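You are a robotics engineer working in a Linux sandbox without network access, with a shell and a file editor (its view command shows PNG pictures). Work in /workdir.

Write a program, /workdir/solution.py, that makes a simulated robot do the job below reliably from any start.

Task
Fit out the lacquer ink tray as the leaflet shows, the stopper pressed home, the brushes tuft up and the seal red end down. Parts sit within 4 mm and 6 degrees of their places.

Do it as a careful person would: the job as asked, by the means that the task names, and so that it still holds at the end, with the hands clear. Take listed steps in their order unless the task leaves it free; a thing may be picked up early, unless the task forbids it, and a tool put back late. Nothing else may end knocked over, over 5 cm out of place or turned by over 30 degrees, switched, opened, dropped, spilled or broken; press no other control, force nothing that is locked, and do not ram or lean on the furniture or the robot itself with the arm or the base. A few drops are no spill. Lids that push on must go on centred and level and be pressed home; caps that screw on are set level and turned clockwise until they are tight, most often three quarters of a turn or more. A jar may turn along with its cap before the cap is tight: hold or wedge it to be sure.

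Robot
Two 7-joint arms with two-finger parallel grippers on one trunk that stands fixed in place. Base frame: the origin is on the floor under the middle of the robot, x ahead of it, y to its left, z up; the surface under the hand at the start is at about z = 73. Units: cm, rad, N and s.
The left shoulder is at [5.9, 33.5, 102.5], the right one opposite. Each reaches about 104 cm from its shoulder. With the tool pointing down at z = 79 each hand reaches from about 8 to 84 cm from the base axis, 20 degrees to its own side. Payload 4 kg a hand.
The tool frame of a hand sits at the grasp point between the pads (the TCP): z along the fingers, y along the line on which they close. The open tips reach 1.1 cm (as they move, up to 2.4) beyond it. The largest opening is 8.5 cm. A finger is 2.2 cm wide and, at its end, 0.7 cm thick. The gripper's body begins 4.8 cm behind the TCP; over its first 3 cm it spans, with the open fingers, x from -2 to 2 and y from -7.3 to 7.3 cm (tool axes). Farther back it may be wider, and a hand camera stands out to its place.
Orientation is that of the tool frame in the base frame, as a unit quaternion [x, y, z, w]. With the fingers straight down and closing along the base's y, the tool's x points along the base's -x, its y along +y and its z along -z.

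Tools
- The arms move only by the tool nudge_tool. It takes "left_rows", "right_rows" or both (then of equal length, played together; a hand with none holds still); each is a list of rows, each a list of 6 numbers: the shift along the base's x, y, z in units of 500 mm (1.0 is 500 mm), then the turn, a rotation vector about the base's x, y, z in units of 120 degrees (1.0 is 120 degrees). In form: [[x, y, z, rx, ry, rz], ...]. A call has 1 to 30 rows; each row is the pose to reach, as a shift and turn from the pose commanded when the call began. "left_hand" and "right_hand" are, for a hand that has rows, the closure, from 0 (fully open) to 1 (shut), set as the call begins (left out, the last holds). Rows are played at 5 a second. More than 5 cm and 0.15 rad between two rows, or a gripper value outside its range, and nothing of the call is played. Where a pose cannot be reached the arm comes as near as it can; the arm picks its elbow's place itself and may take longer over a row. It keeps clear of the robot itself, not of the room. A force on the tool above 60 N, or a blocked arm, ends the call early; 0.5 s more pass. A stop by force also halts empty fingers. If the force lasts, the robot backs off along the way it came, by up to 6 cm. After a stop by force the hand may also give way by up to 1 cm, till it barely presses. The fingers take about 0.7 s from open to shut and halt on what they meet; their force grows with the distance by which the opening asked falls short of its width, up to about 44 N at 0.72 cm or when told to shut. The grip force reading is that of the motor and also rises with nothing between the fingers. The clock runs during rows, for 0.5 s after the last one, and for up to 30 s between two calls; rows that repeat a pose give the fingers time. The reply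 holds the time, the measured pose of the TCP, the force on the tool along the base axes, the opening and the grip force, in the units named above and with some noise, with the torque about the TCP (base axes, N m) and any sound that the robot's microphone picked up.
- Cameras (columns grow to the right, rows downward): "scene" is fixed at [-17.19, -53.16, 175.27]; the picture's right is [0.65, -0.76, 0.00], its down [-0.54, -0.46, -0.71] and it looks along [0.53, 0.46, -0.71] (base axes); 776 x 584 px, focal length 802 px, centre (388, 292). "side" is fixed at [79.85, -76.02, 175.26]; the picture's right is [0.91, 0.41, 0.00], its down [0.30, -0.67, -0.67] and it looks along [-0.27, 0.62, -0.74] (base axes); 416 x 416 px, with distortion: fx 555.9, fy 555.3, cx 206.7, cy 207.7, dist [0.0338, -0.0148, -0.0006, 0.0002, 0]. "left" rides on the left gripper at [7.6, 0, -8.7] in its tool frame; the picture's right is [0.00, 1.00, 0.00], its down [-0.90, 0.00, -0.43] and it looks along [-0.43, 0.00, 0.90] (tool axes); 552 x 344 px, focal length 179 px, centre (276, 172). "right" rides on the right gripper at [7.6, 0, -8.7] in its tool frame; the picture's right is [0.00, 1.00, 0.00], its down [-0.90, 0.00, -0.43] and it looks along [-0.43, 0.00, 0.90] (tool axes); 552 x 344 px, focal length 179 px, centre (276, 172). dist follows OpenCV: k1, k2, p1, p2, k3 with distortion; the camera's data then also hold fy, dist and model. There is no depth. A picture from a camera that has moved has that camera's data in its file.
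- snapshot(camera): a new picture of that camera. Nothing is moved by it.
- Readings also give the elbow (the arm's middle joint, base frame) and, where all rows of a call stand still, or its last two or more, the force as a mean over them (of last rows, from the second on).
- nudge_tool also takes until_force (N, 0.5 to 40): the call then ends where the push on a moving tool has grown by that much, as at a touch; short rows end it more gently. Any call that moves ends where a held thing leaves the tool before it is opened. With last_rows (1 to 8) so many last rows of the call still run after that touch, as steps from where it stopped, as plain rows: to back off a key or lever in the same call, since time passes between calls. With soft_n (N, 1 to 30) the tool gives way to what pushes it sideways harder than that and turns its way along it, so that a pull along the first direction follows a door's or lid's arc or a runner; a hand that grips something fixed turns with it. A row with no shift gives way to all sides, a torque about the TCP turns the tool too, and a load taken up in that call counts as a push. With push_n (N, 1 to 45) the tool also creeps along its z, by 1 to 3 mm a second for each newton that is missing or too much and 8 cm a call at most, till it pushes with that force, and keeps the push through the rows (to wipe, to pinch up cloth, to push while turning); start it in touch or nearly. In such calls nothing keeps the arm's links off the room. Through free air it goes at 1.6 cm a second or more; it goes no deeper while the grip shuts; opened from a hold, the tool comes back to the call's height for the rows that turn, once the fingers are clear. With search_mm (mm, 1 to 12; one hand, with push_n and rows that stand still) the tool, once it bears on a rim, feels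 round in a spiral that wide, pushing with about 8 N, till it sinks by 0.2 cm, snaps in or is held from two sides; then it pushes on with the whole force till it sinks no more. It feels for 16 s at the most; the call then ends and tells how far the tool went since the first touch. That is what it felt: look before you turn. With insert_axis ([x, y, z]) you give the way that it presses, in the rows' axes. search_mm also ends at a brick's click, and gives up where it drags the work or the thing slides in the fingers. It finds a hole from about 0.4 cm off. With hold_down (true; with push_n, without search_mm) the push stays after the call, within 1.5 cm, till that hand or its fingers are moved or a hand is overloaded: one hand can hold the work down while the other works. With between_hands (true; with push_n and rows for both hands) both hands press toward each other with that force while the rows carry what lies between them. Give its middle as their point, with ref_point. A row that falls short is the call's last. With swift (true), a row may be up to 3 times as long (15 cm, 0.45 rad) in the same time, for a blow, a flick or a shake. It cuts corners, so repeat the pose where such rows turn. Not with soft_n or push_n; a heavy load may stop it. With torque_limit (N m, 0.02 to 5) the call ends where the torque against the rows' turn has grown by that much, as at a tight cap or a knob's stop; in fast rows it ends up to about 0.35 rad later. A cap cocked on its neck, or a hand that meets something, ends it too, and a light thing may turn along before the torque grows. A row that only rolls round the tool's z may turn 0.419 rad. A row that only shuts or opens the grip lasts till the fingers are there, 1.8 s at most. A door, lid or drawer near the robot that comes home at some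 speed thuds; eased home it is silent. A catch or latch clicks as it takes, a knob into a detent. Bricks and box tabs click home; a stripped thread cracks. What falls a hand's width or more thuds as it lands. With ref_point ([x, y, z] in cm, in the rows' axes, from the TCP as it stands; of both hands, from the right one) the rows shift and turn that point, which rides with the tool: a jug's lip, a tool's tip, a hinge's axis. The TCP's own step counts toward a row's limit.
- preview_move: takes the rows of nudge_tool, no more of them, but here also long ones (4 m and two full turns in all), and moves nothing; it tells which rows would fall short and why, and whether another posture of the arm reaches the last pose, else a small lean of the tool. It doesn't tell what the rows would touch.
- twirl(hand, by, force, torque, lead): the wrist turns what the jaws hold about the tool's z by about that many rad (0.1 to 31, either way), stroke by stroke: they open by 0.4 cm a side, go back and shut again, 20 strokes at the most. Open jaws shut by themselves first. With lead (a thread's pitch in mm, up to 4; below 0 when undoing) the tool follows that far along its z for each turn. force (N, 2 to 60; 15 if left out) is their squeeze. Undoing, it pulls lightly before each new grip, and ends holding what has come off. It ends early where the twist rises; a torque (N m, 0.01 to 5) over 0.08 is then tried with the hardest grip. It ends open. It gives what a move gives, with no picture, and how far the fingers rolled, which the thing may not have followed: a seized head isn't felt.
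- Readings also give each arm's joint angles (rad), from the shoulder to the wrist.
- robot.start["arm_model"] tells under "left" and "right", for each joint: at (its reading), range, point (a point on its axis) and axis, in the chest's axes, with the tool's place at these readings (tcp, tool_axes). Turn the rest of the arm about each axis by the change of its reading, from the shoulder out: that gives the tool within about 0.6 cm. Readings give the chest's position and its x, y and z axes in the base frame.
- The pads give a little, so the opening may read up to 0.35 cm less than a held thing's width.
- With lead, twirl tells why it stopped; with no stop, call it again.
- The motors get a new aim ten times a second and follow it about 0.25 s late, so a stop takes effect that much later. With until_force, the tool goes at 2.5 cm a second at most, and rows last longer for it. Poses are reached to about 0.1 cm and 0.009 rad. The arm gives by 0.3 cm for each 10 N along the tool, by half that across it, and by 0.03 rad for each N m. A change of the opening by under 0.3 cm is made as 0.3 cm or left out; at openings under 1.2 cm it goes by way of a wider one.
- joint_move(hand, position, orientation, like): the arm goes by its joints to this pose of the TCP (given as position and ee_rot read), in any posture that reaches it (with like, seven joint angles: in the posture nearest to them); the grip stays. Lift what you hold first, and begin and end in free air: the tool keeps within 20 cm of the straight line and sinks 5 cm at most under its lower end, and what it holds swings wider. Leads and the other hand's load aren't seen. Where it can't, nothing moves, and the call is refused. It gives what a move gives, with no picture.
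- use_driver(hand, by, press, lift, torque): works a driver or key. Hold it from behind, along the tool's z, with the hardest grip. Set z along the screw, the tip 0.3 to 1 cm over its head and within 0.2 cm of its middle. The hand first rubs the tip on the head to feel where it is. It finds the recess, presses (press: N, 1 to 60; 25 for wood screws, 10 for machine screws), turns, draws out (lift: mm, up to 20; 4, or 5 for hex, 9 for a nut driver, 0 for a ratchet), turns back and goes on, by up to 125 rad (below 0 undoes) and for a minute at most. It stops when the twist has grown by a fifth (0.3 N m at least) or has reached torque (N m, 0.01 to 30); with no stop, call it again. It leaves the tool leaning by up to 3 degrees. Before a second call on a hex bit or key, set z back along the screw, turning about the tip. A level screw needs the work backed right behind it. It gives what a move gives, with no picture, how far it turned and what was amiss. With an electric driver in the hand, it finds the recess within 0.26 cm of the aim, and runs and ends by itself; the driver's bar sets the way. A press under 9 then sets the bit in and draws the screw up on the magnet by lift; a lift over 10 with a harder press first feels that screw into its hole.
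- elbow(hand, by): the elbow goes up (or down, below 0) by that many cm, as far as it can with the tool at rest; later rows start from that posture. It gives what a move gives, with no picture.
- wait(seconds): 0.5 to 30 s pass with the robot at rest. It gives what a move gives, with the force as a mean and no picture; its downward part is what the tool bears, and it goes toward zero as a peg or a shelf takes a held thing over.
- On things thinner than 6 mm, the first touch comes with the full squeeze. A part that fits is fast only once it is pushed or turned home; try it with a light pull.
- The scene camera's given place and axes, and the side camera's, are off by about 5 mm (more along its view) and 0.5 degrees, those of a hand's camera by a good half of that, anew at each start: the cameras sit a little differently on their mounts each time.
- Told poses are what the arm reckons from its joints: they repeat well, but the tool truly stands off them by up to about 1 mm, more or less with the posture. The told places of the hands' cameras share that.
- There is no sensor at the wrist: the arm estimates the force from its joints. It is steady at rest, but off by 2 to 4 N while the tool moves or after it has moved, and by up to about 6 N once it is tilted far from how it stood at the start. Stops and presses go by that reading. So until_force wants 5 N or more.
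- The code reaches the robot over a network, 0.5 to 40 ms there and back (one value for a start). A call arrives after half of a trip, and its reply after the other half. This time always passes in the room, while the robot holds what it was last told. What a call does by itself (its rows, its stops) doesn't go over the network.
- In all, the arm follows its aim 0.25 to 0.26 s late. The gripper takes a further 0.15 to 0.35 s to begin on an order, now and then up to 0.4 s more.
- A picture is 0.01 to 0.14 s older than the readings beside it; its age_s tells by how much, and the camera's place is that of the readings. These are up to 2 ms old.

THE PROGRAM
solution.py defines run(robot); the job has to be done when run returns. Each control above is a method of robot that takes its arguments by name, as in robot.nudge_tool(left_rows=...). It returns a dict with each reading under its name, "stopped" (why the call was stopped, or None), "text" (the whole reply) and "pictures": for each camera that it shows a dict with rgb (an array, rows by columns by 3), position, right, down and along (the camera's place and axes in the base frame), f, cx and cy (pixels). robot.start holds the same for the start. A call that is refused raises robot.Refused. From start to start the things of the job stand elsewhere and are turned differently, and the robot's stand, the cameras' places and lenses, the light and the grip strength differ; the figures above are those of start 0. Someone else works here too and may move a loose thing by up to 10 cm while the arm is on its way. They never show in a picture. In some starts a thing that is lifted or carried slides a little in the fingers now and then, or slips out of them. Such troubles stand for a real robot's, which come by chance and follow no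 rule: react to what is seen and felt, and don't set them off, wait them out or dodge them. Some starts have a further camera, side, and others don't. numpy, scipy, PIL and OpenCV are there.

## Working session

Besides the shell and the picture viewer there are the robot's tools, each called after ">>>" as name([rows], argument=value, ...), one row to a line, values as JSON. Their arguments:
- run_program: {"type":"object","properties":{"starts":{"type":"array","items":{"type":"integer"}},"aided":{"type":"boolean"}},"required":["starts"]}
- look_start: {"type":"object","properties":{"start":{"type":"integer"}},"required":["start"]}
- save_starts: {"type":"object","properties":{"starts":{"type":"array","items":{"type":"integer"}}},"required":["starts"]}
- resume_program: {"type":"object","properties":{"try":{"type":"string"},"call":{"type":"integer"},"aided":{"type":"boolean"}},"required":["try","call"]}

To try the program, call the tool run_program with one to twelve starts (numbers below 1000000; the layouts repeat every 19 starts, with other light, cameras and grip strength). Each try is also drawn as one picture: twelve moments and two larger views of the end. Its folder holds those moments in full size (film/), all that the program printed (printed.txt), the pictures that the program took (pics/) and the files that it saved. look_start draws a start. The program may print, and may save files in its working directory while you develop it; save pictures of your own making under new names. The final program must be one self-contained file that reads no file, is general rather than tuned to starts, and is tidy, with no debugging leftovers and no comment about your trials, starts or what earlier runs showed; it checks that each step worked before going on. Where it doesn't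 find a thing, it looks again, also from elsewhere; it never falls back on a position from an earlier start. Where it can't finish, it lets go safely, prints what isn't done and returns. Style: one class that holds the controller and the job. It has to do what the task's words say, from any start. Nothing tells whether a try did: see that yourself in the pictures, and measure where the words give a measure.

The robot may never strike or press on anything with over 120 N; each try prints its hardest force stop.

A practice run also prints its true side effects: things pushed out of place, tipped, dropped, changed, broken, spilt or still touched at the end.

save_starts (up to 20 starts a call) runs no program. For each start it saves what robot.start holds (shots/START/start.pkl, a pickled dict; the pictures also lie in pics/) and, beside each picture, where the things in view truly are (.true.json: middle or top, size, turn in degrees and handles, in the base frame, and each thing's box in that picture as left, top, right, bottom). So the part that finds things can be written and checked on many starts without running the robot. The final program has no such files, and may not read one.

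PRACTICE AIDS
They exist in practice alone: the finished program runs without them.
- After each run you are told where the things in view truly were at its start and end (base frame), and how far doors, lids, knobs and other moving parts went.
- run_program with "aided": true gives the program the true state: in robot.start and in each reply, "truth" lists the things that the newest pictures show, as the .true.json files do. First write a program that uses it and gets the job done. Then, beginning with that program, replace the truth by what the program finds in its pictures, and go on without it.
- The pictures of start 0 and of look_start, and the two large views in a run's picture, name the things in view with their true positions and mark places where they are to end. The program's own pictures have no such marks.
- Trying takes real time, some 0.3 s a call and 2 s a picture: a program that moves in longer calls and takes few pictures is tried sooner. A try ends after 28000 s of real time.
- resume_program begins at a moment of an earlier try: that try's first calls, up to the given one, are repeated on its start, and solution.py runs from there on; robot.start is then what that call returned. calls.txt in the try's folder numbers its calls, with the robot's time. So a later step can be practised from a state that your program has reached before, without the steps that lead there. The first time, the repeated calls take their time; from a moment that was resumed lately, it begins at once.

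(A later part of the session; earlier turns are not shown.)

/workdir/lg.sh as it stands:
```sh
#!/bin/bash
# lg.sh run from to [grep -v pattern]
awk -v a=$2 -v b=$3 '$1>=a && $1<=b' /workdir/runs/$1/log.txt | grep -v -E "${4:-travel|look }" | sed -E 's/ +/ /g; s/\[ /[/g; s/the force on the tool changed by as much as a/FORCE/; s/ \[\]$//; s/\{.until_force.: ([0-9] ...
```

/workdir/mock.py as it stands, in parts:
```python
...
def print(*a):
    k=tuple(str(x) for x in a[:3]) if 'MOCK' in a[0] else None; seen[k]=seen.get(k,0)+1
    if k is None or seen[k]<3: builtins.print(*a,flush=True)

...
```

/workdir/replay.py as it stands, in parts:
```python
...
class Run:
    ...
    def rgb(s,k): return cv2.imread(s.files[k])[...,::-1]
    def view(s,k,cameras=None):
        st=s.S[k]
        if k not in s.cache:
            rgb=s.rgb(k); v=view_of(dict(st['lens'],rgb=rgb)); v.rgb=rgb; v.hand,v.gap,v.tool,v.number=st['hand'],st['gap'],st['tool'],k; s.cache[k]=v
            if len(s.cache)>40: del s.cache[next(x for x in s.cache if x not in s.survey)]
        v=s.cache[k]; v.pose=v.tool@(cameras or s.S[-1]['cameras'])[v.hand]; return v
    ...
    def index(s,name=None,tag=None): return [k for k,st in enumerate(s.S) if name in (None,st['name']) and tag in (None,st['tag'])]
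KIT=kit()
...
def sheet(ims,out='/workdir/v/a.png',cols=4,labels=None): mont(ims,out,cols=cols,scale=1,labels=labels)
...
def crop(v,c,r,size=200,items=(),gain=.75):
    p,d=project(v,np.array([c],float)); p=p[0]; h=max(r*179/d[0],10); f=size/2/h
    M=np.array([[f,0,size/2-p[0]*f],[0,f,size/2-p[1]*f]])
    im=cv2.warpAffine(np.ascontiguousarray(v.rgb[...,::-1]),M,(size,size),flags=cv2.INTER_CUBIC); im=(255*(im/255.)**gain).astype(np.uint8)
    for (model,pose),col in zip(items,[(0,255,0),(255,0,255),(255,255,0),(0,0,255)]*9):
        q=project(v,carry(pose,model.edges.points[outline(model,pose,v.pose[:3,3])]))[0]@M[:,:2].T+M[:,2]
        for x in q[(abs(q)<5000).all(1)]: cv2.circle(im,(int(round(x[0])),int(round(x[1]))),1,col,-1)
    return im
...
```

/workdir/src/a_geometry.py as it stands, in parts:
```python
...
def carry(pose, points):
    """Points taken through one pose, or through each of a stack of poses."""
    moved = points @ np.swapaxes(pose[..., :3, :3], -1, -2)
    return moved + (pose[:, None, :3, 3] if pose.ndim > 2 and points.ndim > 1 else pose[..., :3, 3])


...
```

```bash
cd /workdir && cat src/b_models.py
```

```text
# ------------------------------------------------------------------------------------- models
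# The tray's frame has its origin on the board under the tray's middle, x to the right and y away
# from the robot. A part's frame has its origin under the part's middle.

TABLE_HEIGHT, BOARD, FLOOR, WALL = 73.0, 0.9, 0.6, 2.0
SLOT_X, SLOT_Y = -2.4, 2.5
HOLE_DEPTH = 2.7

# How each material looks beside the board: its brightness, redness and yellowness (all logarithmic),
# and the spreads of its brightness, saturation and hue.
COLOURS = {
    "other": (0.0, 0.1, 0.1, 0.9, 0.35, 0.3),
    "board": (0.0, 0.14, 0.19, 0.22, 0.04, 0.016),
    "table": (0.5, 0.09, 0.21, 0.25, 0.06, 0.018),
    "paper": (0.5, 0.01, 0.0, 0.4, 0.08, 0.05),
    "gripper": (-0.65, 0.01, -0.01, 0.6, 0.07, 0.08),
    "lacquer": (-1.0, 0.11, 0.01, 0.45, 0.16, 0.08),
    "red lacquer": (-0.46, 0.87, 0.09, 0.3, 0.2, 0.05),
    "beech": (0.0, 0.26, 0.39, 0.28, 0.06, 0.02),
    "paulownia": (0.18, 0.1, 0.215, 0.36, 0.06, 0.022),
    "stone": (-0.45, 0.14, -0.09, 0.45, 0.04, 0.055),
    "wood": (0.1, 0.25, 0.36, 0.5, 0.075, 0.022),
    "white": (0.38, 0.001, 0.015, 0.42, 0.05, 0.05),
    "paste": (-0.59, 1.0, 0.04, 0.25, 0.12, 0.05),
    "cobalt": (-0.25, -0.22, -0.45, 0.25, 0.13, 0.05),
    "copper": (-0.11, 0.49, 0.38, 0.42, 0.15, 0.045),
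    "hole": (-1.6, 0.3, 0.15, 0.35, 0.17, 0.12),
    "brass": (-0.18, 0.22, 0.72, 0.45, 0.22, 0.05),
    "vermilion": (-0.25, 0.84, 0.25, 0.35, 0.2, 0.11),
    "walnut": (-0.45, 0.25, 0.19, 0.38, 0.11, 0.04),
    "ebony": (-0.75, 0.19, 0.23, 0.42, 0.14, 0.05),
    "horn": (-0.85, 0.1, 0.1, 0.45, 0.1, 0.05),
    "jade": (0.05, -0.21, 0.24, 0.28, 0.05, 0.055),
    "bamboo": (0.05, 0.2, 0.47, 0.25, 0.06, 0.022),
}
MATERIALS = list(COLOURS)
# Backgrounds that can pass for a material when they are in shadow or mirror the room.
LOOK_ALIKES = {"paulownia": ["table", "paper"], "ebony": ["board", "lacquer", "walnut"], "horn": ["board", "lacquer", "walnut"]}
BOARD_COLOUR = -1.15, 0.26, 0.25
RACK_BASE = block(17.0, 3.0, (0.0, 0.4), "beech", (23.0, 14.0))
# The strokes of the two gold characters on the ink stick, each from one x and y to another.
INSCRIPTION = [(0.03, 1.8, 0.03, 0.4), (-0.45, 1.5, 0.57, 1.5), (-0.65, 1.08, 0.7, 1.08), (-0.38, 1.72, -0.6, 1.33),
               (-0.05, 0.98, -0.63, 0.5), (0.1, 0.98, 0.68, 0.5), (0.03, -0.62, 0.03, -1.9), (-0.48, -0.62, -0.48, -1.0),
               (0.52, -0.62, 0.52, -1.0), (-0.48, -0.62, 0.52, -0.62), (-0.48, -0.98, 0.52, -0.98),
               (-0.52, -1.15, 0.55, -1.15), (-0.65, -1.33, 0.68, -1.33), (-0.6, -1.53, 0.63, -1.53),
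               (-0.52, -1.72, 0.55, -1.72), (-0.65, -1.92, 0.68, -1.92)]
CLUTTER = box((-80.0, -40.0), (-16.0, 44.0), (0.0, 7.0), "other")
FINGER_SHADE = box((-1.1, 1.1), (-0.7, 0.7), (-6.0, 2.3), "gripper")
# The edges of the open gripper that show best in its camera, in the tool's frame.
GRIPPER_OUTLINE = wire_model([(-0.87, 4.2, 0.98, -0.88, 4.18, -2.16), (-0.93, 4.22, -2.6, -1.02, 4.28, -2.66),
                              (1.2, 4.35, -0.22, 1.18, 4.37, -2.54), (1.23, 4.84, 0.2, 1.25, 4.84, -2.4),
                              (1.22, 4.52, -2.74, 1.17, 4.89, -2.71), (0.82, 5.52, -1.33, 0.8, 5.54, -2.31),
                              (0.82, 5.98, -3.18, 0.82, 6.51, -3.38), (1.33, 7.24, -4.39, 1.36, 6.97, -6.3),
                              (1.68, 3.02, -4.83, 1.73, 2.24, -5.75), (0.82, 1.84, -5.08, 0.86, 2.15, -5.32),
                              (1.08, 0.69, -4.89, 1.09, 1.23, -4.88)])


def tray_solids():
    """The floor, the walls, and the linings that have the slots for the dividers."""
    height, slot = (FLOOR, WALL - 0.05), 0.35
    solids = [box((-9.3, 9.3), (-9.5, 9.5), (0.0, FLOOR), "lacquer"),
              box((-8.6, 8.6), (-8.8, 8.8), (0.1, FLOOR + 0.002), "red lacquer")]
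    solids += [box(xs, (-9.5, 9.5), height, "lacquer") for xs in ((-9.3, -8.9), (8.5, 9.3))]
    solids += [box((-9.3, 9.3), ys, height, "lacquer") for ys in ((-9.5, -9.1), (9.1, 9.5))]
    solids.append(box((4.1, 4.5), (-8.7, 8.7), height, "lacquer"))
    for ys in ((-9.2, -8.7), (8.7, 9.2)):
        solids += [box(xs, ys, height, "lacquer") for xs in ((-8.5, SLOT_X - slot), (SLOT_X + slot, 8.5))]
    for xs in ((-9.0, -8.5), (3.7, 4.2)):
        solids += [box(xs, ys, height, "lacquer") for ys in ((-9.2, SLOT_Y - slot), (SLOT_Y + slot, 9.2))]
    return solids


def fixture_solids():
    """The board's rack, cleats and stopper block."""
    solids = [block(17.0, 3.0, (0.0, 3.2), "beech", (23.0, 14.0)),
              block(1.8, 1.8, (0.0, 1.2), "beech", (-27.6, 15.0))]
    solids += [block(4.0, 0.6, (0.0, 0.8), "beech", (-17.0, y)) for y in (8.5, 13.5)]
    solids += [block(2.4, 0.4, (0.0, 0.5), "beech", (x * reach, y + side))
               for y, reach in ((14.0, 4.5), (18.0, 7.1)) for x in (-1, 1) for side in (-0.55, 0.55)]
    return solids


def ground_solids():
    """The board, the table, and the room that the leaflet takes."""
    return [box((-33.0, 33.0), (-12.0, 20.0), (-BOARD, 0.0), "board"),
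            box((-80.0, 39.0), (-16.0, 44.0), (-4.0, -BOARD), "table"),
            wedge((-21.0, 21.0), [(22.1, -BOARD), (41.5, -BOARD), (38.0, 25.6), (37.2, 25.6)], "paper")]


def gripper_solids(gap):
    """The gripper and the wrist in the tool's frame; the two pads come first."""
    tip, half = fingertip(gap), gap / 2
    outline = [(-1.1, tip - 3.75), (1.1, tip - 3.75), (1.1, tip - 0.4), (0.7, tip), (-0.7, tip), (-1.1, tip - 0.4)]
    knuckle = (5.9 + 0.16 * gap, -5.8 - 0.3 * gap)
    finger = [prism(*([(x, y, z) for x, z in outline] for y in (half + 0.7, half)), "gripper"),
              box((-0.8, 0.8), (half + 0.7, half + 1.3), (tip - 4.2, tip - 0.6), "gripper"),
              wedge((-1.4, 1.4), [(half + 0.1, tip - 4.9), (half + 3.0, tip - 4.9), (half + 2.9, tip - 3.7),
                                  (half + 1.2, tip - 2.9), (half + 0.1, tip - 3.7)], "gripper"),
              wedge((-1.95, 1.95), [(0.6, -9.0), (knuckle[0], knuckle[1] - 1.0), (knuckle[0], knuckle[1] + 0.5),
                                    (half + 2.9, tip - 4.2), (half + 0.1, tip - 3.9), (0.6, -5.5)], "gripper")]
    pairs = zip(finger, placed(turn("z", 180), finger))
    return [solid for pair in pairs for solid in pair] + [
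        prism([(-3.1, -4.2, -9.5), (3.1, -4.2, -9.5), (3.1, 4.2, -9.5), (-3.1, 4.2, -9.5)],
              [(-2.0, -3.2, -4.8), (2.0, -3.2, -4.8), (2.0, 3.2, -4.8), (-2.0, 3.2, -4.8)], "gripper"),
        drum(3.9, (-24.0, -9.5), "gripper"), drum(5.2, (-37.0, -24.0), "gripper"),
        box((3.7, 9.5), (-1.3, 1.3), (-11.8, -7.7), "gripper"),
        box((3.0, 7.4), (-4.6, 4.6), (-16.0, -13.5), "gripper"),
        box((-5.6, -3.1), (-1.5, 1.5), (-11.3, -7.8), "gripper")]


def fingertip(gap):
    """How far the fingers reach beyond the tool's point at this opening."""
    return np.sqrt(5.71 ** 2 - (gap / 2 - 0.49) ** 2) - 3.2


def pinch(width, xs, zs, frame=np.eye(4), span=(-30.0, 30.0), passing=False):
    """Two sides of a part that the pads can take, closing along the frame's y.

    They bear on the rectangle of xs and zs, and must themselves stay within the span of z.
    A passing hold serves only to offer the part to the other hand.
    """
    return SimpleNamespace(width=width, xs=xs, zs=zs, frame=frame, span=span, passing=passing)


def mark(strokes, blur, reach, height, colour):
    """The telltale for a pattern of strokes on a part's top, which shows as a change toward this colour."""
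    axes = [np.linspace(-half, half, 2 * round(1.5 * half / blur) + 1) for half in reach]
    points = np.stack(np.meshgrid(*axes, [height]), -1)[:, :, 0]
    ink = np.vstack([np.linspace(stroke[:2], stroke[2:], 30) for stroke in strokes])
    distances = np.linalg.norm(points[..., None, :2] - ink, axis=-1).min(-1)
    pattern = np.exp(-(distances / blur) ** 2 / 2)
    return functools.partial(mark_score, SimpleNamespace(points=points, pattern=pattern, colour=np.array(colour)))


def kit():
    """The tray and its parts, in the order in which they are looked for.

    A part has its seat in the frame of its host and goes in by its depth, with some play; the fingers may leave
    it the last allowance of that way. It is the same after 1 / turns of a full turn, and can lie in any of its attitudes,
    the usual one first. It is easily taken for its twins; its telltale scores each of them, and is seen
    best from its aspects. The fingers should take it near its balance point, the more so the heavier it is.
    """
    def part(solids, host, seat, depth, turns, pinches, attitudes=(), twins=(), aspects=((0, 0, 1), (0, 0, -1)),
             telltale=None, heft=0.15, balance=None, play=0.08, spacing=0.3):
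        model = model_of(solids, spacing)
        centre = model.middle if balance is None else np.array([0.0, 0.0, balance])
        return SimpleNamespace(
            **vars(model), host=host, seat=seat, depth=depth, allowance=min(depth - 0.5, 0.9),
            snug=1.5 if depth > 2.0 else min(0.45, 0.55 * depth), play=play, pinches=pinches, heft=heft, balance=centre,
            symmetries=np.array([turn("z", 360 * k / turns) for k in range(turns)]), attitudes=attitudes or [erect],
            twins=[shift(*centre) @ twin @ shift(*-centre) for twin in twins], aspects=unit(np.array(aspects, float)),
            telltale=telltale or functools.partial(shape_score, model))

    def divider(length, notch_at, bridge, seat, turns):
        solids = [box((-length / 2, notch_at - 0.36), (-0.29, 0.29), (0.0, 1.4), "paulownia"),
                  box((notch_at + 0.36, length / 2), (-0.29, 0.29), (0.0, 1.4), "paulownia"),
                  block(0.74, 0.58, bridge, "paulownia", (notch_at, 0.0))]
        notch = functools.partial(notch_score, model_of(solids, 0.3), np.array([notch_at, 0.0, 1.4 - np.mean(bridge)]))
        pinches = [pinch(0.6, (-length / 2, length / 2), (0.0, 1.4))]
        pinches += [pinch(1.4, (x, x), (-0.29, 0.29), shift(z=0.7) @ turn("x", 90), passing=True) for x in (-4.6, 4.6)]
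        return part(solids, "tray", seat, 1.4, turns, pinches, [erect, turn("x", 90)],
                    flips[1:2] if turns == 2 else flips, around[::2], notch, heft=0.3)

    def dish(floor, inner, zs, material, seat_x, turns, **more):
        walls = [box(xs, (-5.28, 5.28), zs, material) for xs in ((-2.77, -inner[0]), (inner[0], 2.77))]
        walls += [box((-inner[0], inner[0]), ys, zs, material) for ys in ((-5.28, -inner[1]), (inner[1], 5.28))]
        return part([floor, *walls], "tray", shift(seat_x, -3.25, FLOOR), 1.4, turns,
                    [pinch(5.58, (-5.28, 5.28), (0.0, zs[1]), across)], spacing=0.4, **more)

    def brush(radius, ferrule, belly, length, material, seat_y):
        solids = [drum((radius - 0.1, radius), (0.0, 0.1), material), drum(radius, (0.1, ferrule), material),
                  drum(radius, (ferrule, ferrule + 1.5), "horn"), drum(radius, (ferrule + 1.5, belly), "white"),
                  drum((radius, 0.08), (belly, length), "white")]
        return part(solids, "stand", shift(0, seat_y, 3.6 - HOLE_DEPTH), HOLE_DEPTH, 24,
                    [pinch(2 * radius, (0.0, 0.0), (0.0, ferrule), span=(0.0, ferrule))], [erect, turn("y", 90)],
                    aspects=around, balance=6.0, spacing=0.45)

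    erect, across, flips = np.eye(4), turn("z", 90), [turn(axis, 180) for axis in "zxy"]
    around = [(0, 1, 0), (1, 0, 0), (0, -1, 0), (-1, 0, 0)]
    basin = wedge((-2.2, 2.2), [(-4.7, 0.0), (4.7, 0.0), (4.7, 1.3), (1.7, 2.2), (-4.7, 2.2)], "stone")
    well = mark([(-2, 3.2, -2, 4.4), (-2, 4.4, 2, 4.4), (2, 4.4, 2, 3.2)], 0.6, (1.9, 4.3), 2.2, (-1, 0, 0))
    inscription = mark(INSCRIPTION, 0.08, (0.9, 2.3), 1.49, (1, -0.33, 0.33))
    spout = placed(shift(1.66, 0.0, 2.22) @ turn("y", 40), [drum((0.22, 0.17), (0.0, 1.38), "copper")])
    holes = [block(1.7, 1.7, (3.59, 3.603), "hole", (0.0, -6.3))]
    holes += [drum(radius, (3.59, 3.603), "hole", (0.0, y)) for radius, y in ((0.63, 6.3), (0.53, 2.1), (0.43, -2.1))]
    return {
        "tray": part(tray_solids(), None, None, 0.0, 1, [], spacing=0.7),
        "stand": part([block(3.76, 17.0, (0.0, 3.6), "walnut"), *holes], "tray", shift(6.5, 0, FLOOR), 1.4, 1,
                      [pinch(3.8, (-8.5, 8.5), (0.0, 3.6), across)], twins=flips[:1], heft=0.5, spacing=0.4),
        "inkstone": dish(basin, (2.2, 4.7), (0.0, 2.48), "stone", 0.8, 1, twins=flips[:1], telltale=well, heft=1.2),
        "rest": dish(block(5.54, 10.56, (0.0, 1.9), "wood"), (1.25, 4.37), (1.9, 2.38), "wood", -5.6, 2, heft=0.5),
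        "pot": part([drum(2.6, (0.1, 1.4), "white"), drum(2.3, (0.0, 0.1), "white"), drum(2.1, (1.3, 1.403), "paste"),
                     *hoop(2.1, 2.6, (1.4, 2.47), "white")], "tray", shift(-5.6, 5.75, FLOOR), 1.4, 24,
                    [pinch(5.2, (0.0, 0.0), (0.1, 2.47))], heft=0.5, play=0.3),
        "lid": part([drum((1.9, 2.05), (0.0, 0.5), "white"), drum(2.6, (0.5, 0.8), "cobalt"),
                     drum((2.6, 0.73), (0.8, 1.28), "cobalt"), drum(0.73, (1.28, 2.5), "white")],
                    "pot", shift(z=1.97), 0.5, 24, [pinch(1.48, (0.0, 0.0), (1.3, 2.5), span=(1.35, 30.0))], heft=0.5),
        "dropper": part([drum(2.5, (0.0, 2.15), "copper"), drum((2.45, 0.8), (2.15, 2.5), "copper"),
                         drum(0.8, (2.5, 3.5), "copper"), drum(0.4, (3.49, 3.503), "hole"), *spout],
                        "tray", shift(0.8, 5.75, FLOOR), 1.4, 1,
                        [pinch(1.5, (0.0, 0.0), (2.5, 3.5), turn("z", yaw), (2.6, 30.0)) for yaw in (-22.5, 22.5)],
                        twins=[turn("z", yaw) for yaw in range(2, 360, 2)], aspects=[(-1, 0, 2)],
                        telltale=functools.partial(shape_score, model_of(spout, 0.12)), heft=0.5, balance=2.0, play=0.4, spacing=0.25),
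        "seal": part([block(1.58, 1.58, (0.003, 6.2), "jade"), block(1.5, 1.5, (0.0, 0.03), "paste")],
                     "stand", shift(0, -6.3, 3.6 - HOLE_DEPTH), HOLE_DEPTH, 4, [pinch(1.6, (-0.8, 0.8), (0.0, 6.2))],
                     [erect, turn("y", 90)], flips[1:2], spacing=0.25),
        "ink stick": part([block(2.18, 8.38, (0.0, 1.49), "vermilion")], "rest", shift(z=1.9), 0.5, 1,
                          [pinch(2.2, (-4.19, 4.19), (0.0, 1.49), across),
                           pinch(1.5, (-4.19, 4.19), (-1.09, 1.09), shift(z=0.745) @ across @ turn("x", 90))],
                          [erect, turn("y", 90), turn("x", 90)], flips, [(0, 0, 1)], inscription, heft=0.3),
        "bamboo brush": brush(0.6, 13.5, 16.7, 19.1, "bamboo", 6.3),
        "black brush": brush(0.5, 12.4, 14.9, 17.4, "ebony", 2.1),
        "red brush": brush(0.4, 11.45, 13.85, 15.7, "vermilion", -2.1),
        "long divider": divider(17.98, SLOT_Y, (0.7, 1.4), shift(SLOT_X, 0, FLOOR) @ turn("z", 90), 1),
        "short divider": divider(12.78, 0.0, (0.0, 0.7), shift(SLOT_X, SLOT_Y, FLOOR), 2),
        "stopper": part([drum((0.28, 0.35), (0.0, 0.12), "brass"), drum(0.35, (0.12, 0.8), "brass"),
                         drum(0.75, (0.8, 1.02), "brass"), drum((0.38, 0.65), (1.02, 1.55), "brass"),
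                         drum(0.65, (1.55, 2.38), "brass")], "dropper", shift(z=2.7), 0.8, 24,
                        [pinch(1.3, (0.0, 0.0), (1.55, 2.3), span=(1.05, 30.0)),
                         pinch(2.38, (0.0, 0.0), (0.0, 0.0), shift(z=1.19) @ turn("x", 90))],
                        [turn("y", -94), erect], aspects=around, balance=1.7, spacing=0.14),
    }
```

```bash
cd /workdir && cat replay.py ed.py py
```

```text
from dev import *
class Run:
    def __init__(s,name):
        s.name=name; s.dir='/workdir/runs/'+name; s.S=pickle.load(open(s.dir+'/states.pkl','rb'))
        s.files=[f for f in sorted(glob.glob(s.dir+'/pics/*.png'),key=lambda f:int(os.path.basename(f).split('_')[0])) if not os.path.basename(f).startswith('000')]
        assert len(s.files)==len(s.S),(len(s.files),len(s.S)); s.cache={}
        s.survey=[st['number'] for k,st in enumerate(s.S[:-1]) if k<24 and (st['tag'] in('overlook','survey') and not st['name'] or st['tag']=='correct_camera' and s.S[k+1]['tag']!='correct_camera')]
    def rgb(s,k): return cv2.imread(s.files[k])[...,::-1]
    def view(s,k,cameras=None):
        st=s.S[k]
        if k not in s.cache:
            rgb=s.rgb(k); v=view_of(dict(st['lens'],rgb=rgb)); v.rgb=rgb; v.hand,v.gap,v.tool,v.number=st['hand'],st['gap'],st['tool'],k; s.cache[k]=v
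            if len(s.cache)>40: del s.cache[next(x for x in s.cache if x not in s.survey)]
        v=s.cache[k]; v.pose=v.tool@(cameras or s.S[-1]['cameras'])[v.hand]; return v
    def job(s,k,cls=None):
        """The job as it stood just after look k."""
        st=s.S[k]; j=(cls or InkTrayJob).__new__(cls or InkTrayJob); j.parts=KIT; j.cameras=dict(st['cameras']); j.board_colours=dict(st['colours'])
        j.poses,j.since,j.done,j.missing=dict(st['poses']),dict(st['since']),set(st['done']),set(); j.staged=set(); j.count=k+1
        j.hand,j.held,j.hold,j.grasp,j.width=st['hand'],st['held'],st['hold'],st['grasp'],st['width']
        j.reading={}
        for h in SIDE:
            last=[x for x in s.S[:k+1] if x['hand']==h][-1]
            j.reading.update({h+'_position':last['tool'][:3,3],h+'_ee_rot':Rotation.from_matrix(last['tool'][:3,:3]).as_quat(),h+'_finger_gap':last['gap'],h+'_joint angles':last['joints']})
        j.lay_board(st['board']); j.survey_views=[s.view(x) for x in s.survey if x<=k]
        j.views=[s.view(x) for x in [x for x in range(k+1) if not s.S[x]['held']][-10:]]
        for a,b in st.get('more',{}).items(): setattr(j,a,b)
        return j
    def index(s,name=None,tag=None): return [k for k,st in enumerate(s.S) if name in (None,st['name']) and tag in (None,st['tag'])]
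KIT=kit()
def err(pose,n,t):
    if t is None: return ''
    part=KIT[n]; per=360/len(part.symmetries)
    dy=(np.degrees(np.arctan2(pose[1,0],pose[0,0]))-t['yaw']+per/2)%per-per/2 if per>20 else 0
    return '%s y%.1f t%.1f/%d'%(carry(pose,part.middle)-t['centre'],dy,np.degrees(np.arccos(np.clip(pose[2,2],-1,1))),t['tilt'])
def sheet(ims,out='/workdir/v/a.png',cols=4,labels=None): mont(ims,out,cols=cols,scale=1,labels=labels)
def runs(pat): return [Run(os.path.basename(d)) for d in sorted(glob.glob('/workdir/runs/'+pat))]
def crop(v,c,r,size=200,items=(),gain=.75):
    p,d=project(v,np.array([c],float)); p=p[0]; h=max(r*179/d[0],10); f=size/2/h
    M=np.array([[f,0,size/2-p[0]*f],[0,f,size/2-p[1]*f]])
    im=cv2.warpAffine(np.ascontiguousarray(v.rgb[...,::-1]),M,(size,size),flags=cv2.INTER_CUBIC); im=(255*(im/255.)**gain).astype(np.uint8)
    for (model,pose),col in zip(items,[(0,255,0),(255,0,255),(255,255,0),(0,0,255)]*9):
        q=project(v,carry(pose,model.edges.points[outline(model,pose,v.pose[:3,3])]))[0]@M[:,:2].T+M[:,2]
        for x in q[(abs(q)<5000).all(1)]: cv2.circle(im,(int(round(x[0])),int(round(x[1]))),1,col,-1)
    return im
def fixed_twin(pose,n,t):
    c=[pose@w for w in (np.eye(4),*KIT[n].twins)]
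    return min(c,key=lambda p:np.linalg.norm(difference(p,turn('z',t['yaw']))[3:]))
def rectify(v,pose,xs,ys,z,s=24):
    g=np.stack(np.meshgrid(np.arange(*xs,1/s),np.arange(ys[1],ys[0],-1/s),[z]),-1)[:,:,0]
    return sample(np.ascontiguousarray(v.rgb[...,::-1]),project(v,g,pose)[0],cv2.INTER_CUBIC)
def truepose(n,t,az=90):
    p=turn('z',t['yaw']+az)@turn('x',t['tilt'] if t['tilt']>2 else 0)@turn('z',-az)
    return shift(*(np.array(t['centre'])-carry(p,KIT[n].middle)))@p
def surveyed(r,upto):
    k=r.survey[-1]; j=r.job(k); P=r.S[k+1]['poses']; T=r.S[k+1]['truth']; j.poses={'tray':P['tray']}; j.cameras=r.S[k+1]['cameras']; j.lay_board(P['tray'])
    for n in list(KIT)[1:list(KIT).index(upto)]: j.poses[n]=P[n]; j.since[n]=0
    return j,T
"""Edits on the sources: put(name, text) replaces a function or method, sub(old, new) replaces text."""
import glob,re
def _files(): return sorted(glob.glob('/workdir/src/*.py'))
def sub(old,new,files=None):
    hits=[f for f in files or _files() if old in open(f).read()]
    assert len(hits)==1 and open(hits[0]).read().count(old)==1,(old,hits)
    s=open(hits[0]).read(); open(hits[0],'w').write(s.replace(old,new))
def put(name,text,method=False):
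    ind='    ' if method else ''
    pat=re.compile(r'^(?:%s@.*\n)?%sdef %s\(.*\n(?:(?:%s    .*)?\n)*'%(ind,ind,name,ind),re.M)
    hits=[(f,m) for f in _files() if ('f_job' in f)==method for m in pat.finditer(open(f).read())]
    assert len(hits)==1,(name,len(hits))
    f,m=hits[0]; s=open(f).read(); old=m.group(0); tail=old[len(old.rstrip('\n')):]
    open(f,'w').write(s[:m.start()]+(text.strip('\n')+tail if text.strip() else '')+s[m.end():])
def meth(name,text): put(name,text,True)
#!/bin/bash
cd /workdir; PYTHONPATH=/workdir:$PYTHONPATH exec python "$@"
```

```bash
cd /workdir && cat > t_tmp.py <<'E'
from replay import *
r=Run('015_start38'); ks=r.index('black brush'); print([(k,r.S[k]['tag'],round(r.S[k]['t'])) for k in ks][:24])
ims=[]
for k in ks[2:10]:
    st=r.S[k]; v=r.view(k); P=r.S[k+1]['poses']
    seat=P['stand']@KIT['black brush'].seat
    pose=st['tool']@r.S[k+1]['hold']
    ims.append(crop(v,carry(seat,np.array([0,0,3.5])),3.0,360,[(KIT['stand'],P['stand']),(KIT['black brush'],pose)],gain=.6))
    print(k,st['truth']['black brush']['centre'],st['truth']['stand']['centre'],st['truth']['stand']['yaw'],st['truth']['black brush']['tilt'],st['tool'][:3,3],st['tool'][:3,2],st['tool'][:3,0])
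sheet(ims)
E
./py t_tmp.py; ls runs/015_start38/pics | head -3
```

```text
[(74, 'peek', 516), (75, 'approach', 519), (76, 'insert', 531), (77, 'insert', 532), (78, 'insert', 535), (79, 'insert', 538), (80, 'insert', 542), (81, 'insert', 545), (82, 'insert', 548), (83, 'insert', 551), (84, 'insert', 554), (85, 'insert', 558), (86, 'insert', 562), (87, 'insert', 566), (88, 'insert', 570), (89, 'peek', 589), (90, 'peek', 601), (91, 'peek', 625), (92, 'overlook', 630), (93, 'overlook', 632), (94, 'overlook', 633), (95, 'overlook', 635), (96, 'overlook', 646), (97, 'overlook', 648)]
76 [53.0, 0.5, 89.3] [51.2, 0.5, 76.3] -90.0 1 [52.77  0.14 89.48] [ 0.35  0.35 -0.87] [-0.61 -0.61 -0.5 ]
77 [53.1, 0.2, 88.0] [51.2, 0.5, 76.3] -90.0 1 [52.89 -0.11 88.17] [ 0.35  0.35 -0.87] [-0.61 -0.61 -0.5 ]
78 [53.0, 0.2, 87.5] [51.2, 0.5, 76.3] -90.0 1 [52.77 -0.18 87.68] [ 0.35  0.36 -0.87] [-0.61 -0.62 -0.5 ]
79 [53.1, 0.2, 87.5] [51.2, 0.5, 76.3] -90.0 0 [52.85 -0.11 87.62] [ 0.35  0.36 -0.86] [-0.61 -0.61 -0.51]
80 [53.2, 0.3, 87.5] [51.2, 0.5, 76.3] -90.0 1 [52.92 -0.01 87.63] [ 0.35  0.36 -0.87] [-0.61 -0.62 -0.5 ]
81 [53.0, 0.2, 87.5] [51.2, 0.5, 76.3] -90.0 1 [52.8  -0.13 87.65] [ 0.35  0.35 -0.87] [-0.61 -0.62 -0.5 ]
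82 [53.1, 0.2, 87.5] [51.2, 0.5, 76.3] -90.0 1 [52.89 -0.19 87.63] [ 0.34  0.35 -0.87] [-0.62 -0.62 -0.49]
83 [53.0, 0.2, 87.5] [51.2, 0.5, 76.3] -90.0 2 [52.73 -0.09 87.71] [ 0.34  0.34 -0.88] [-0.62 -0.62 -0.48]
000_left.json
000_left.png
000_right.json
```

View /workdir/v/a.png

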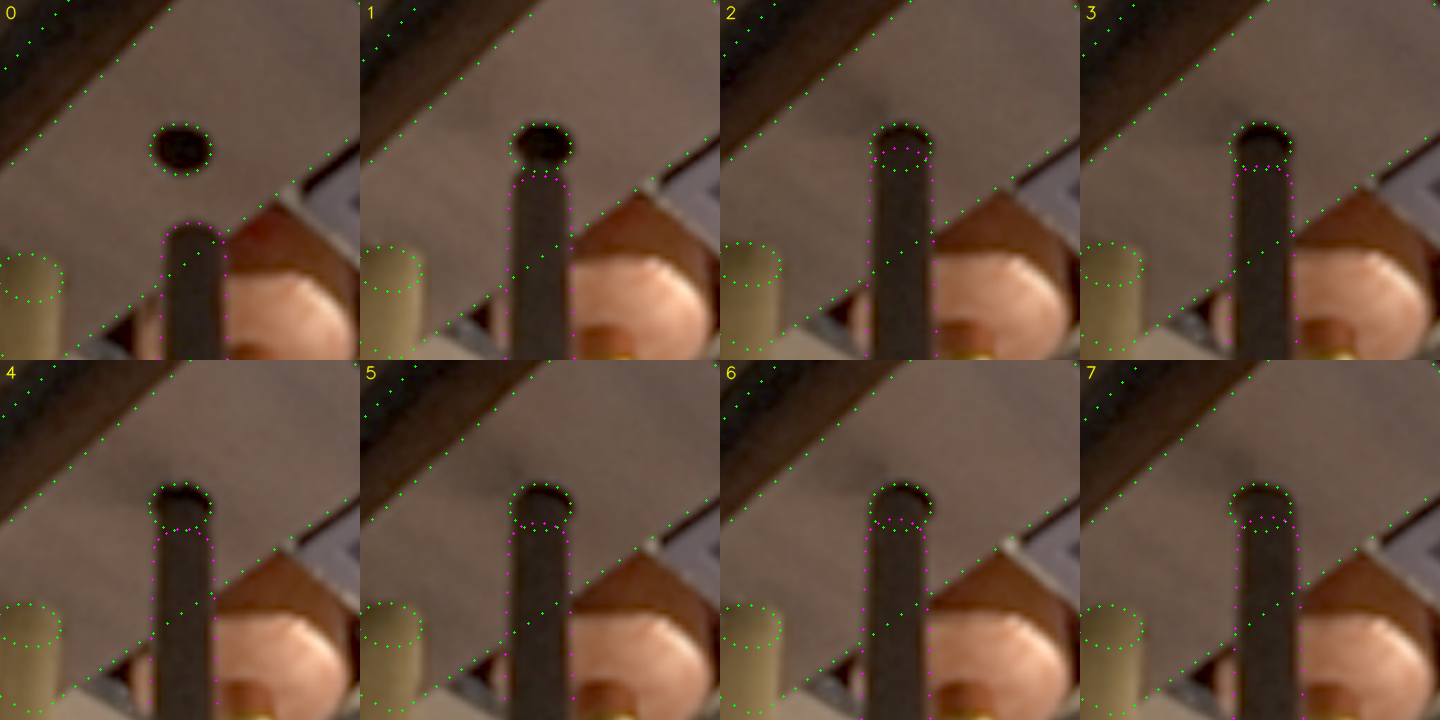

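```bash
cd /workdir && grep -n "attempt ink stick" runs/015_start40/log.txt; W=170 ./lg.sh 015_start40 395 440 "travel|look |trim" | sed -n '/attempt ink stick/,/attempt stand/p'; W=170 ./lg.sh 015_start40 675 700 "travel|trim"; echo; W=220 ./lg.sh 015_start38 583 627 "trim"; cat > t_tmp.py <<'E'
from replay import *
r=Run('015_start40'); ks=r.index('ink stick'); print([(k,r.S[k]['tag'],round(r.S[k]['t'])) for k in ks][:24])
ims=[]
for k in ks[2:]:
    st=r.S[k]; v=r.view(k); P=r.S[k+1]['poses']
    pose=st['tool']@r.S[k+1]['hold'] if st['held'] else P['ink stick']
    ims.append(crop(v,carry(P['rest'],np.array([0,0,2.5])),6.5,360,[(KIT['rest'],P['rest']),(KIT['ink stick'],pose)],gain=.6))
    print(k,st['truth']['ink stick']['centre'],st['truth']['rest']['centre'],st['truth']['ink stick']['tilt'])
r=Run('015_start38')
for k in (89,90,91): ims.append(cv2.resize(np.ascontiguousarray(r.rgb(k)[...,::-1]),(360,360)))
sheet(ims)
E
./py t_tmp.py
```

```text
351:  422 === attempt ink stick
579:  678 === attempt ink stick
 422 === attempt ink stick
 428 track ink stick True [0.74 0.76 0.75 0.76 0.76] err [0.01 0.02 -0.16] yaw 0.1 tilt 10.3/11
 428 resolve ink stick True err [0.01 0.02 -0.16] yaw 0.1 tilt 10.3/11
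 432 track ink stick True [0.71 0.71 0.71 0.71 0.71] err [0.1 0.07 -0.35] yaw -0.2 tilt 0.1/11
 432 resolve ink stick True err [0.1 0.07 -0.35] yaw -0.2 tilt 0.1/11
 432 take ink stick left cost 1.8 lean 0 gap 3.8000000000000003 grasp [-0. -0. 3.17] [0. 0. -1.] err [0.1 0.07 -0.35] yaw -0.2 tilt 0.1/11
 436 nudge l u8 [61.13 22.22 77.1 ] F [0.9, 1.3, 1.2] gap 3.84 0.1
 439 held 2.37 26.4 [2.0, 0.7, -0.6]
 675 look 100 peek l
 675 seat [0.6 0.6] [-0.19 -0. -0.01] [0.05 0.01 -0.02] err [-0.04 0.02 -0.03] yaw -0.0 tilt 0.0/0
 675 seated dropper True [0.79 0.8 ] misfit 0.03 err [-0.09 0.12 0.05] yaw -0.0 tilt 0.1/0
 675 === attempt stopper
 678 look 101 peek l
 678 seat [0.76 0.76] [0.02 0.04 0.03] [-0.04 -0.02 0.02] err [-0.07 0.16 0.05] yaw -0.0 tilt 0.0/0
 678 seated stopper True [0.6 0.63] misfit 0.47 err [-0.06 0.22 0.02] yaw 0.0 tilt 0.1/0
 678 === attempt ink stick
 685 look 102 peek l
 685 seat [0.67 0.63] [0.09 -0.11 -0.04] [0.21 -0.11 -0.24] err [-0.01 -0. 0.03] yaw -0.1 tilt 0.0/0
 685 seated ink stick False [0.37 0.62] misfit 0.20 err [-0.06 0.12 -0.23] yaw -1.3 tilt 0.1/15
 685 !! unseated ink stick
 691 look 103 peek l
 691 track ink stick True [0.71 0.76 0.77 0.76 0.76] err [0.05 0.04 -0.09] yaw 0.0 tilt 15.0/15
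 691 resolve ink stick True err [0.05 0.04 -0.09] yaw 0.0 tilt 15.0/15
 691 seat [0.66 0.7 ] [0.02 0.07 -0.04] [-0.01 0. -0.21] err [0.01 0.07 0.03] yaw -0.3 tilt 0.0/0
 691 seated ink stick True [0.55 0.67] misfit 0.20 err [0.05 0.19 -0.27] yaw 0.4 tilt 0.0/15
 691 === attempt bamboo brush
 698 look 104 peek l
 698 seat [0.73 0.73] [0.21 0.08 0.03] [-0. 0.03 -0.16] err [0.11 0.05 0.01] yaw 0.3 tilt 0.0/0
 698 seated bamboo brush True [0.65 0.61] misfit 0.25 err [0.08 0.13 0.09] yaw 0.0 tilt 0.1/0
 698 === attempt black brush

 583 === attempt black brush
 583 !! search tray 0
 589 travel l [48.75 6.92 86.42] [0.34 0. -0.94] miss [-0.01 0.02 0.11] [3. 1. 5.] q [0.45 0.54 -0.33 1.9 0.76 0.57 1.82] [0.98 0.7 1.64] c 0.0
 589 look 89 peek l
 601 travel l [51.12 9.39 86.42] [-0. -0.34 -0.94] miss [0.01 -0.06 0.03] [1. 3. 1.] q [0.57 0.63 0.44 1.73 -0.79 0.91 -1.26] [0.02 0.71 -1.93] c 0.0
 601 look 90 peek l
 601 find tray 2 q 0.69 m 1156 err [0. -0.06 -0.07] yaw 0.1 tilt 0.2/0
 625 travel l [51.12 6.83 87.59] [0. 0. -1.] miss [-0.08 0.06 0.05] [-2. -1. -5.] q [0.4 0.68 -0.21 1.48 0.16 1. 1.18] [0.39 1.04 1. ] c 0.0
 625 look 91 peek l
 625 track tray False [0.04 0.04 0.04 0.04 0.04] err [0. -0.06 -0.07] yaw 0.1 tilt 0.2/0
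 625 !! search tray 1
[(63, 'peek', 428), (64, 'approach', 432), (65, 'insert', 444), (66, 'insert', 446), (67, 'move', 454), (102, 'peek', 685), (103, 'peek', 691)]
65 [42.8, 7.4, 80.5] [42.9, 7.5, 75.7] 12
66 [43.0, 7.5, 78.8] [42.9, 7.5, 75.7] 12
67 [42.9, 7.4, 77.4] [42.9, 7.5, 75.7] 15
102 [42.9, 7.4, 77.4] [42.9, 7.5, 75.7] 15
103 [42.9, 7.4, 77.4] [42.9, 7.5, 75.7] 15
```

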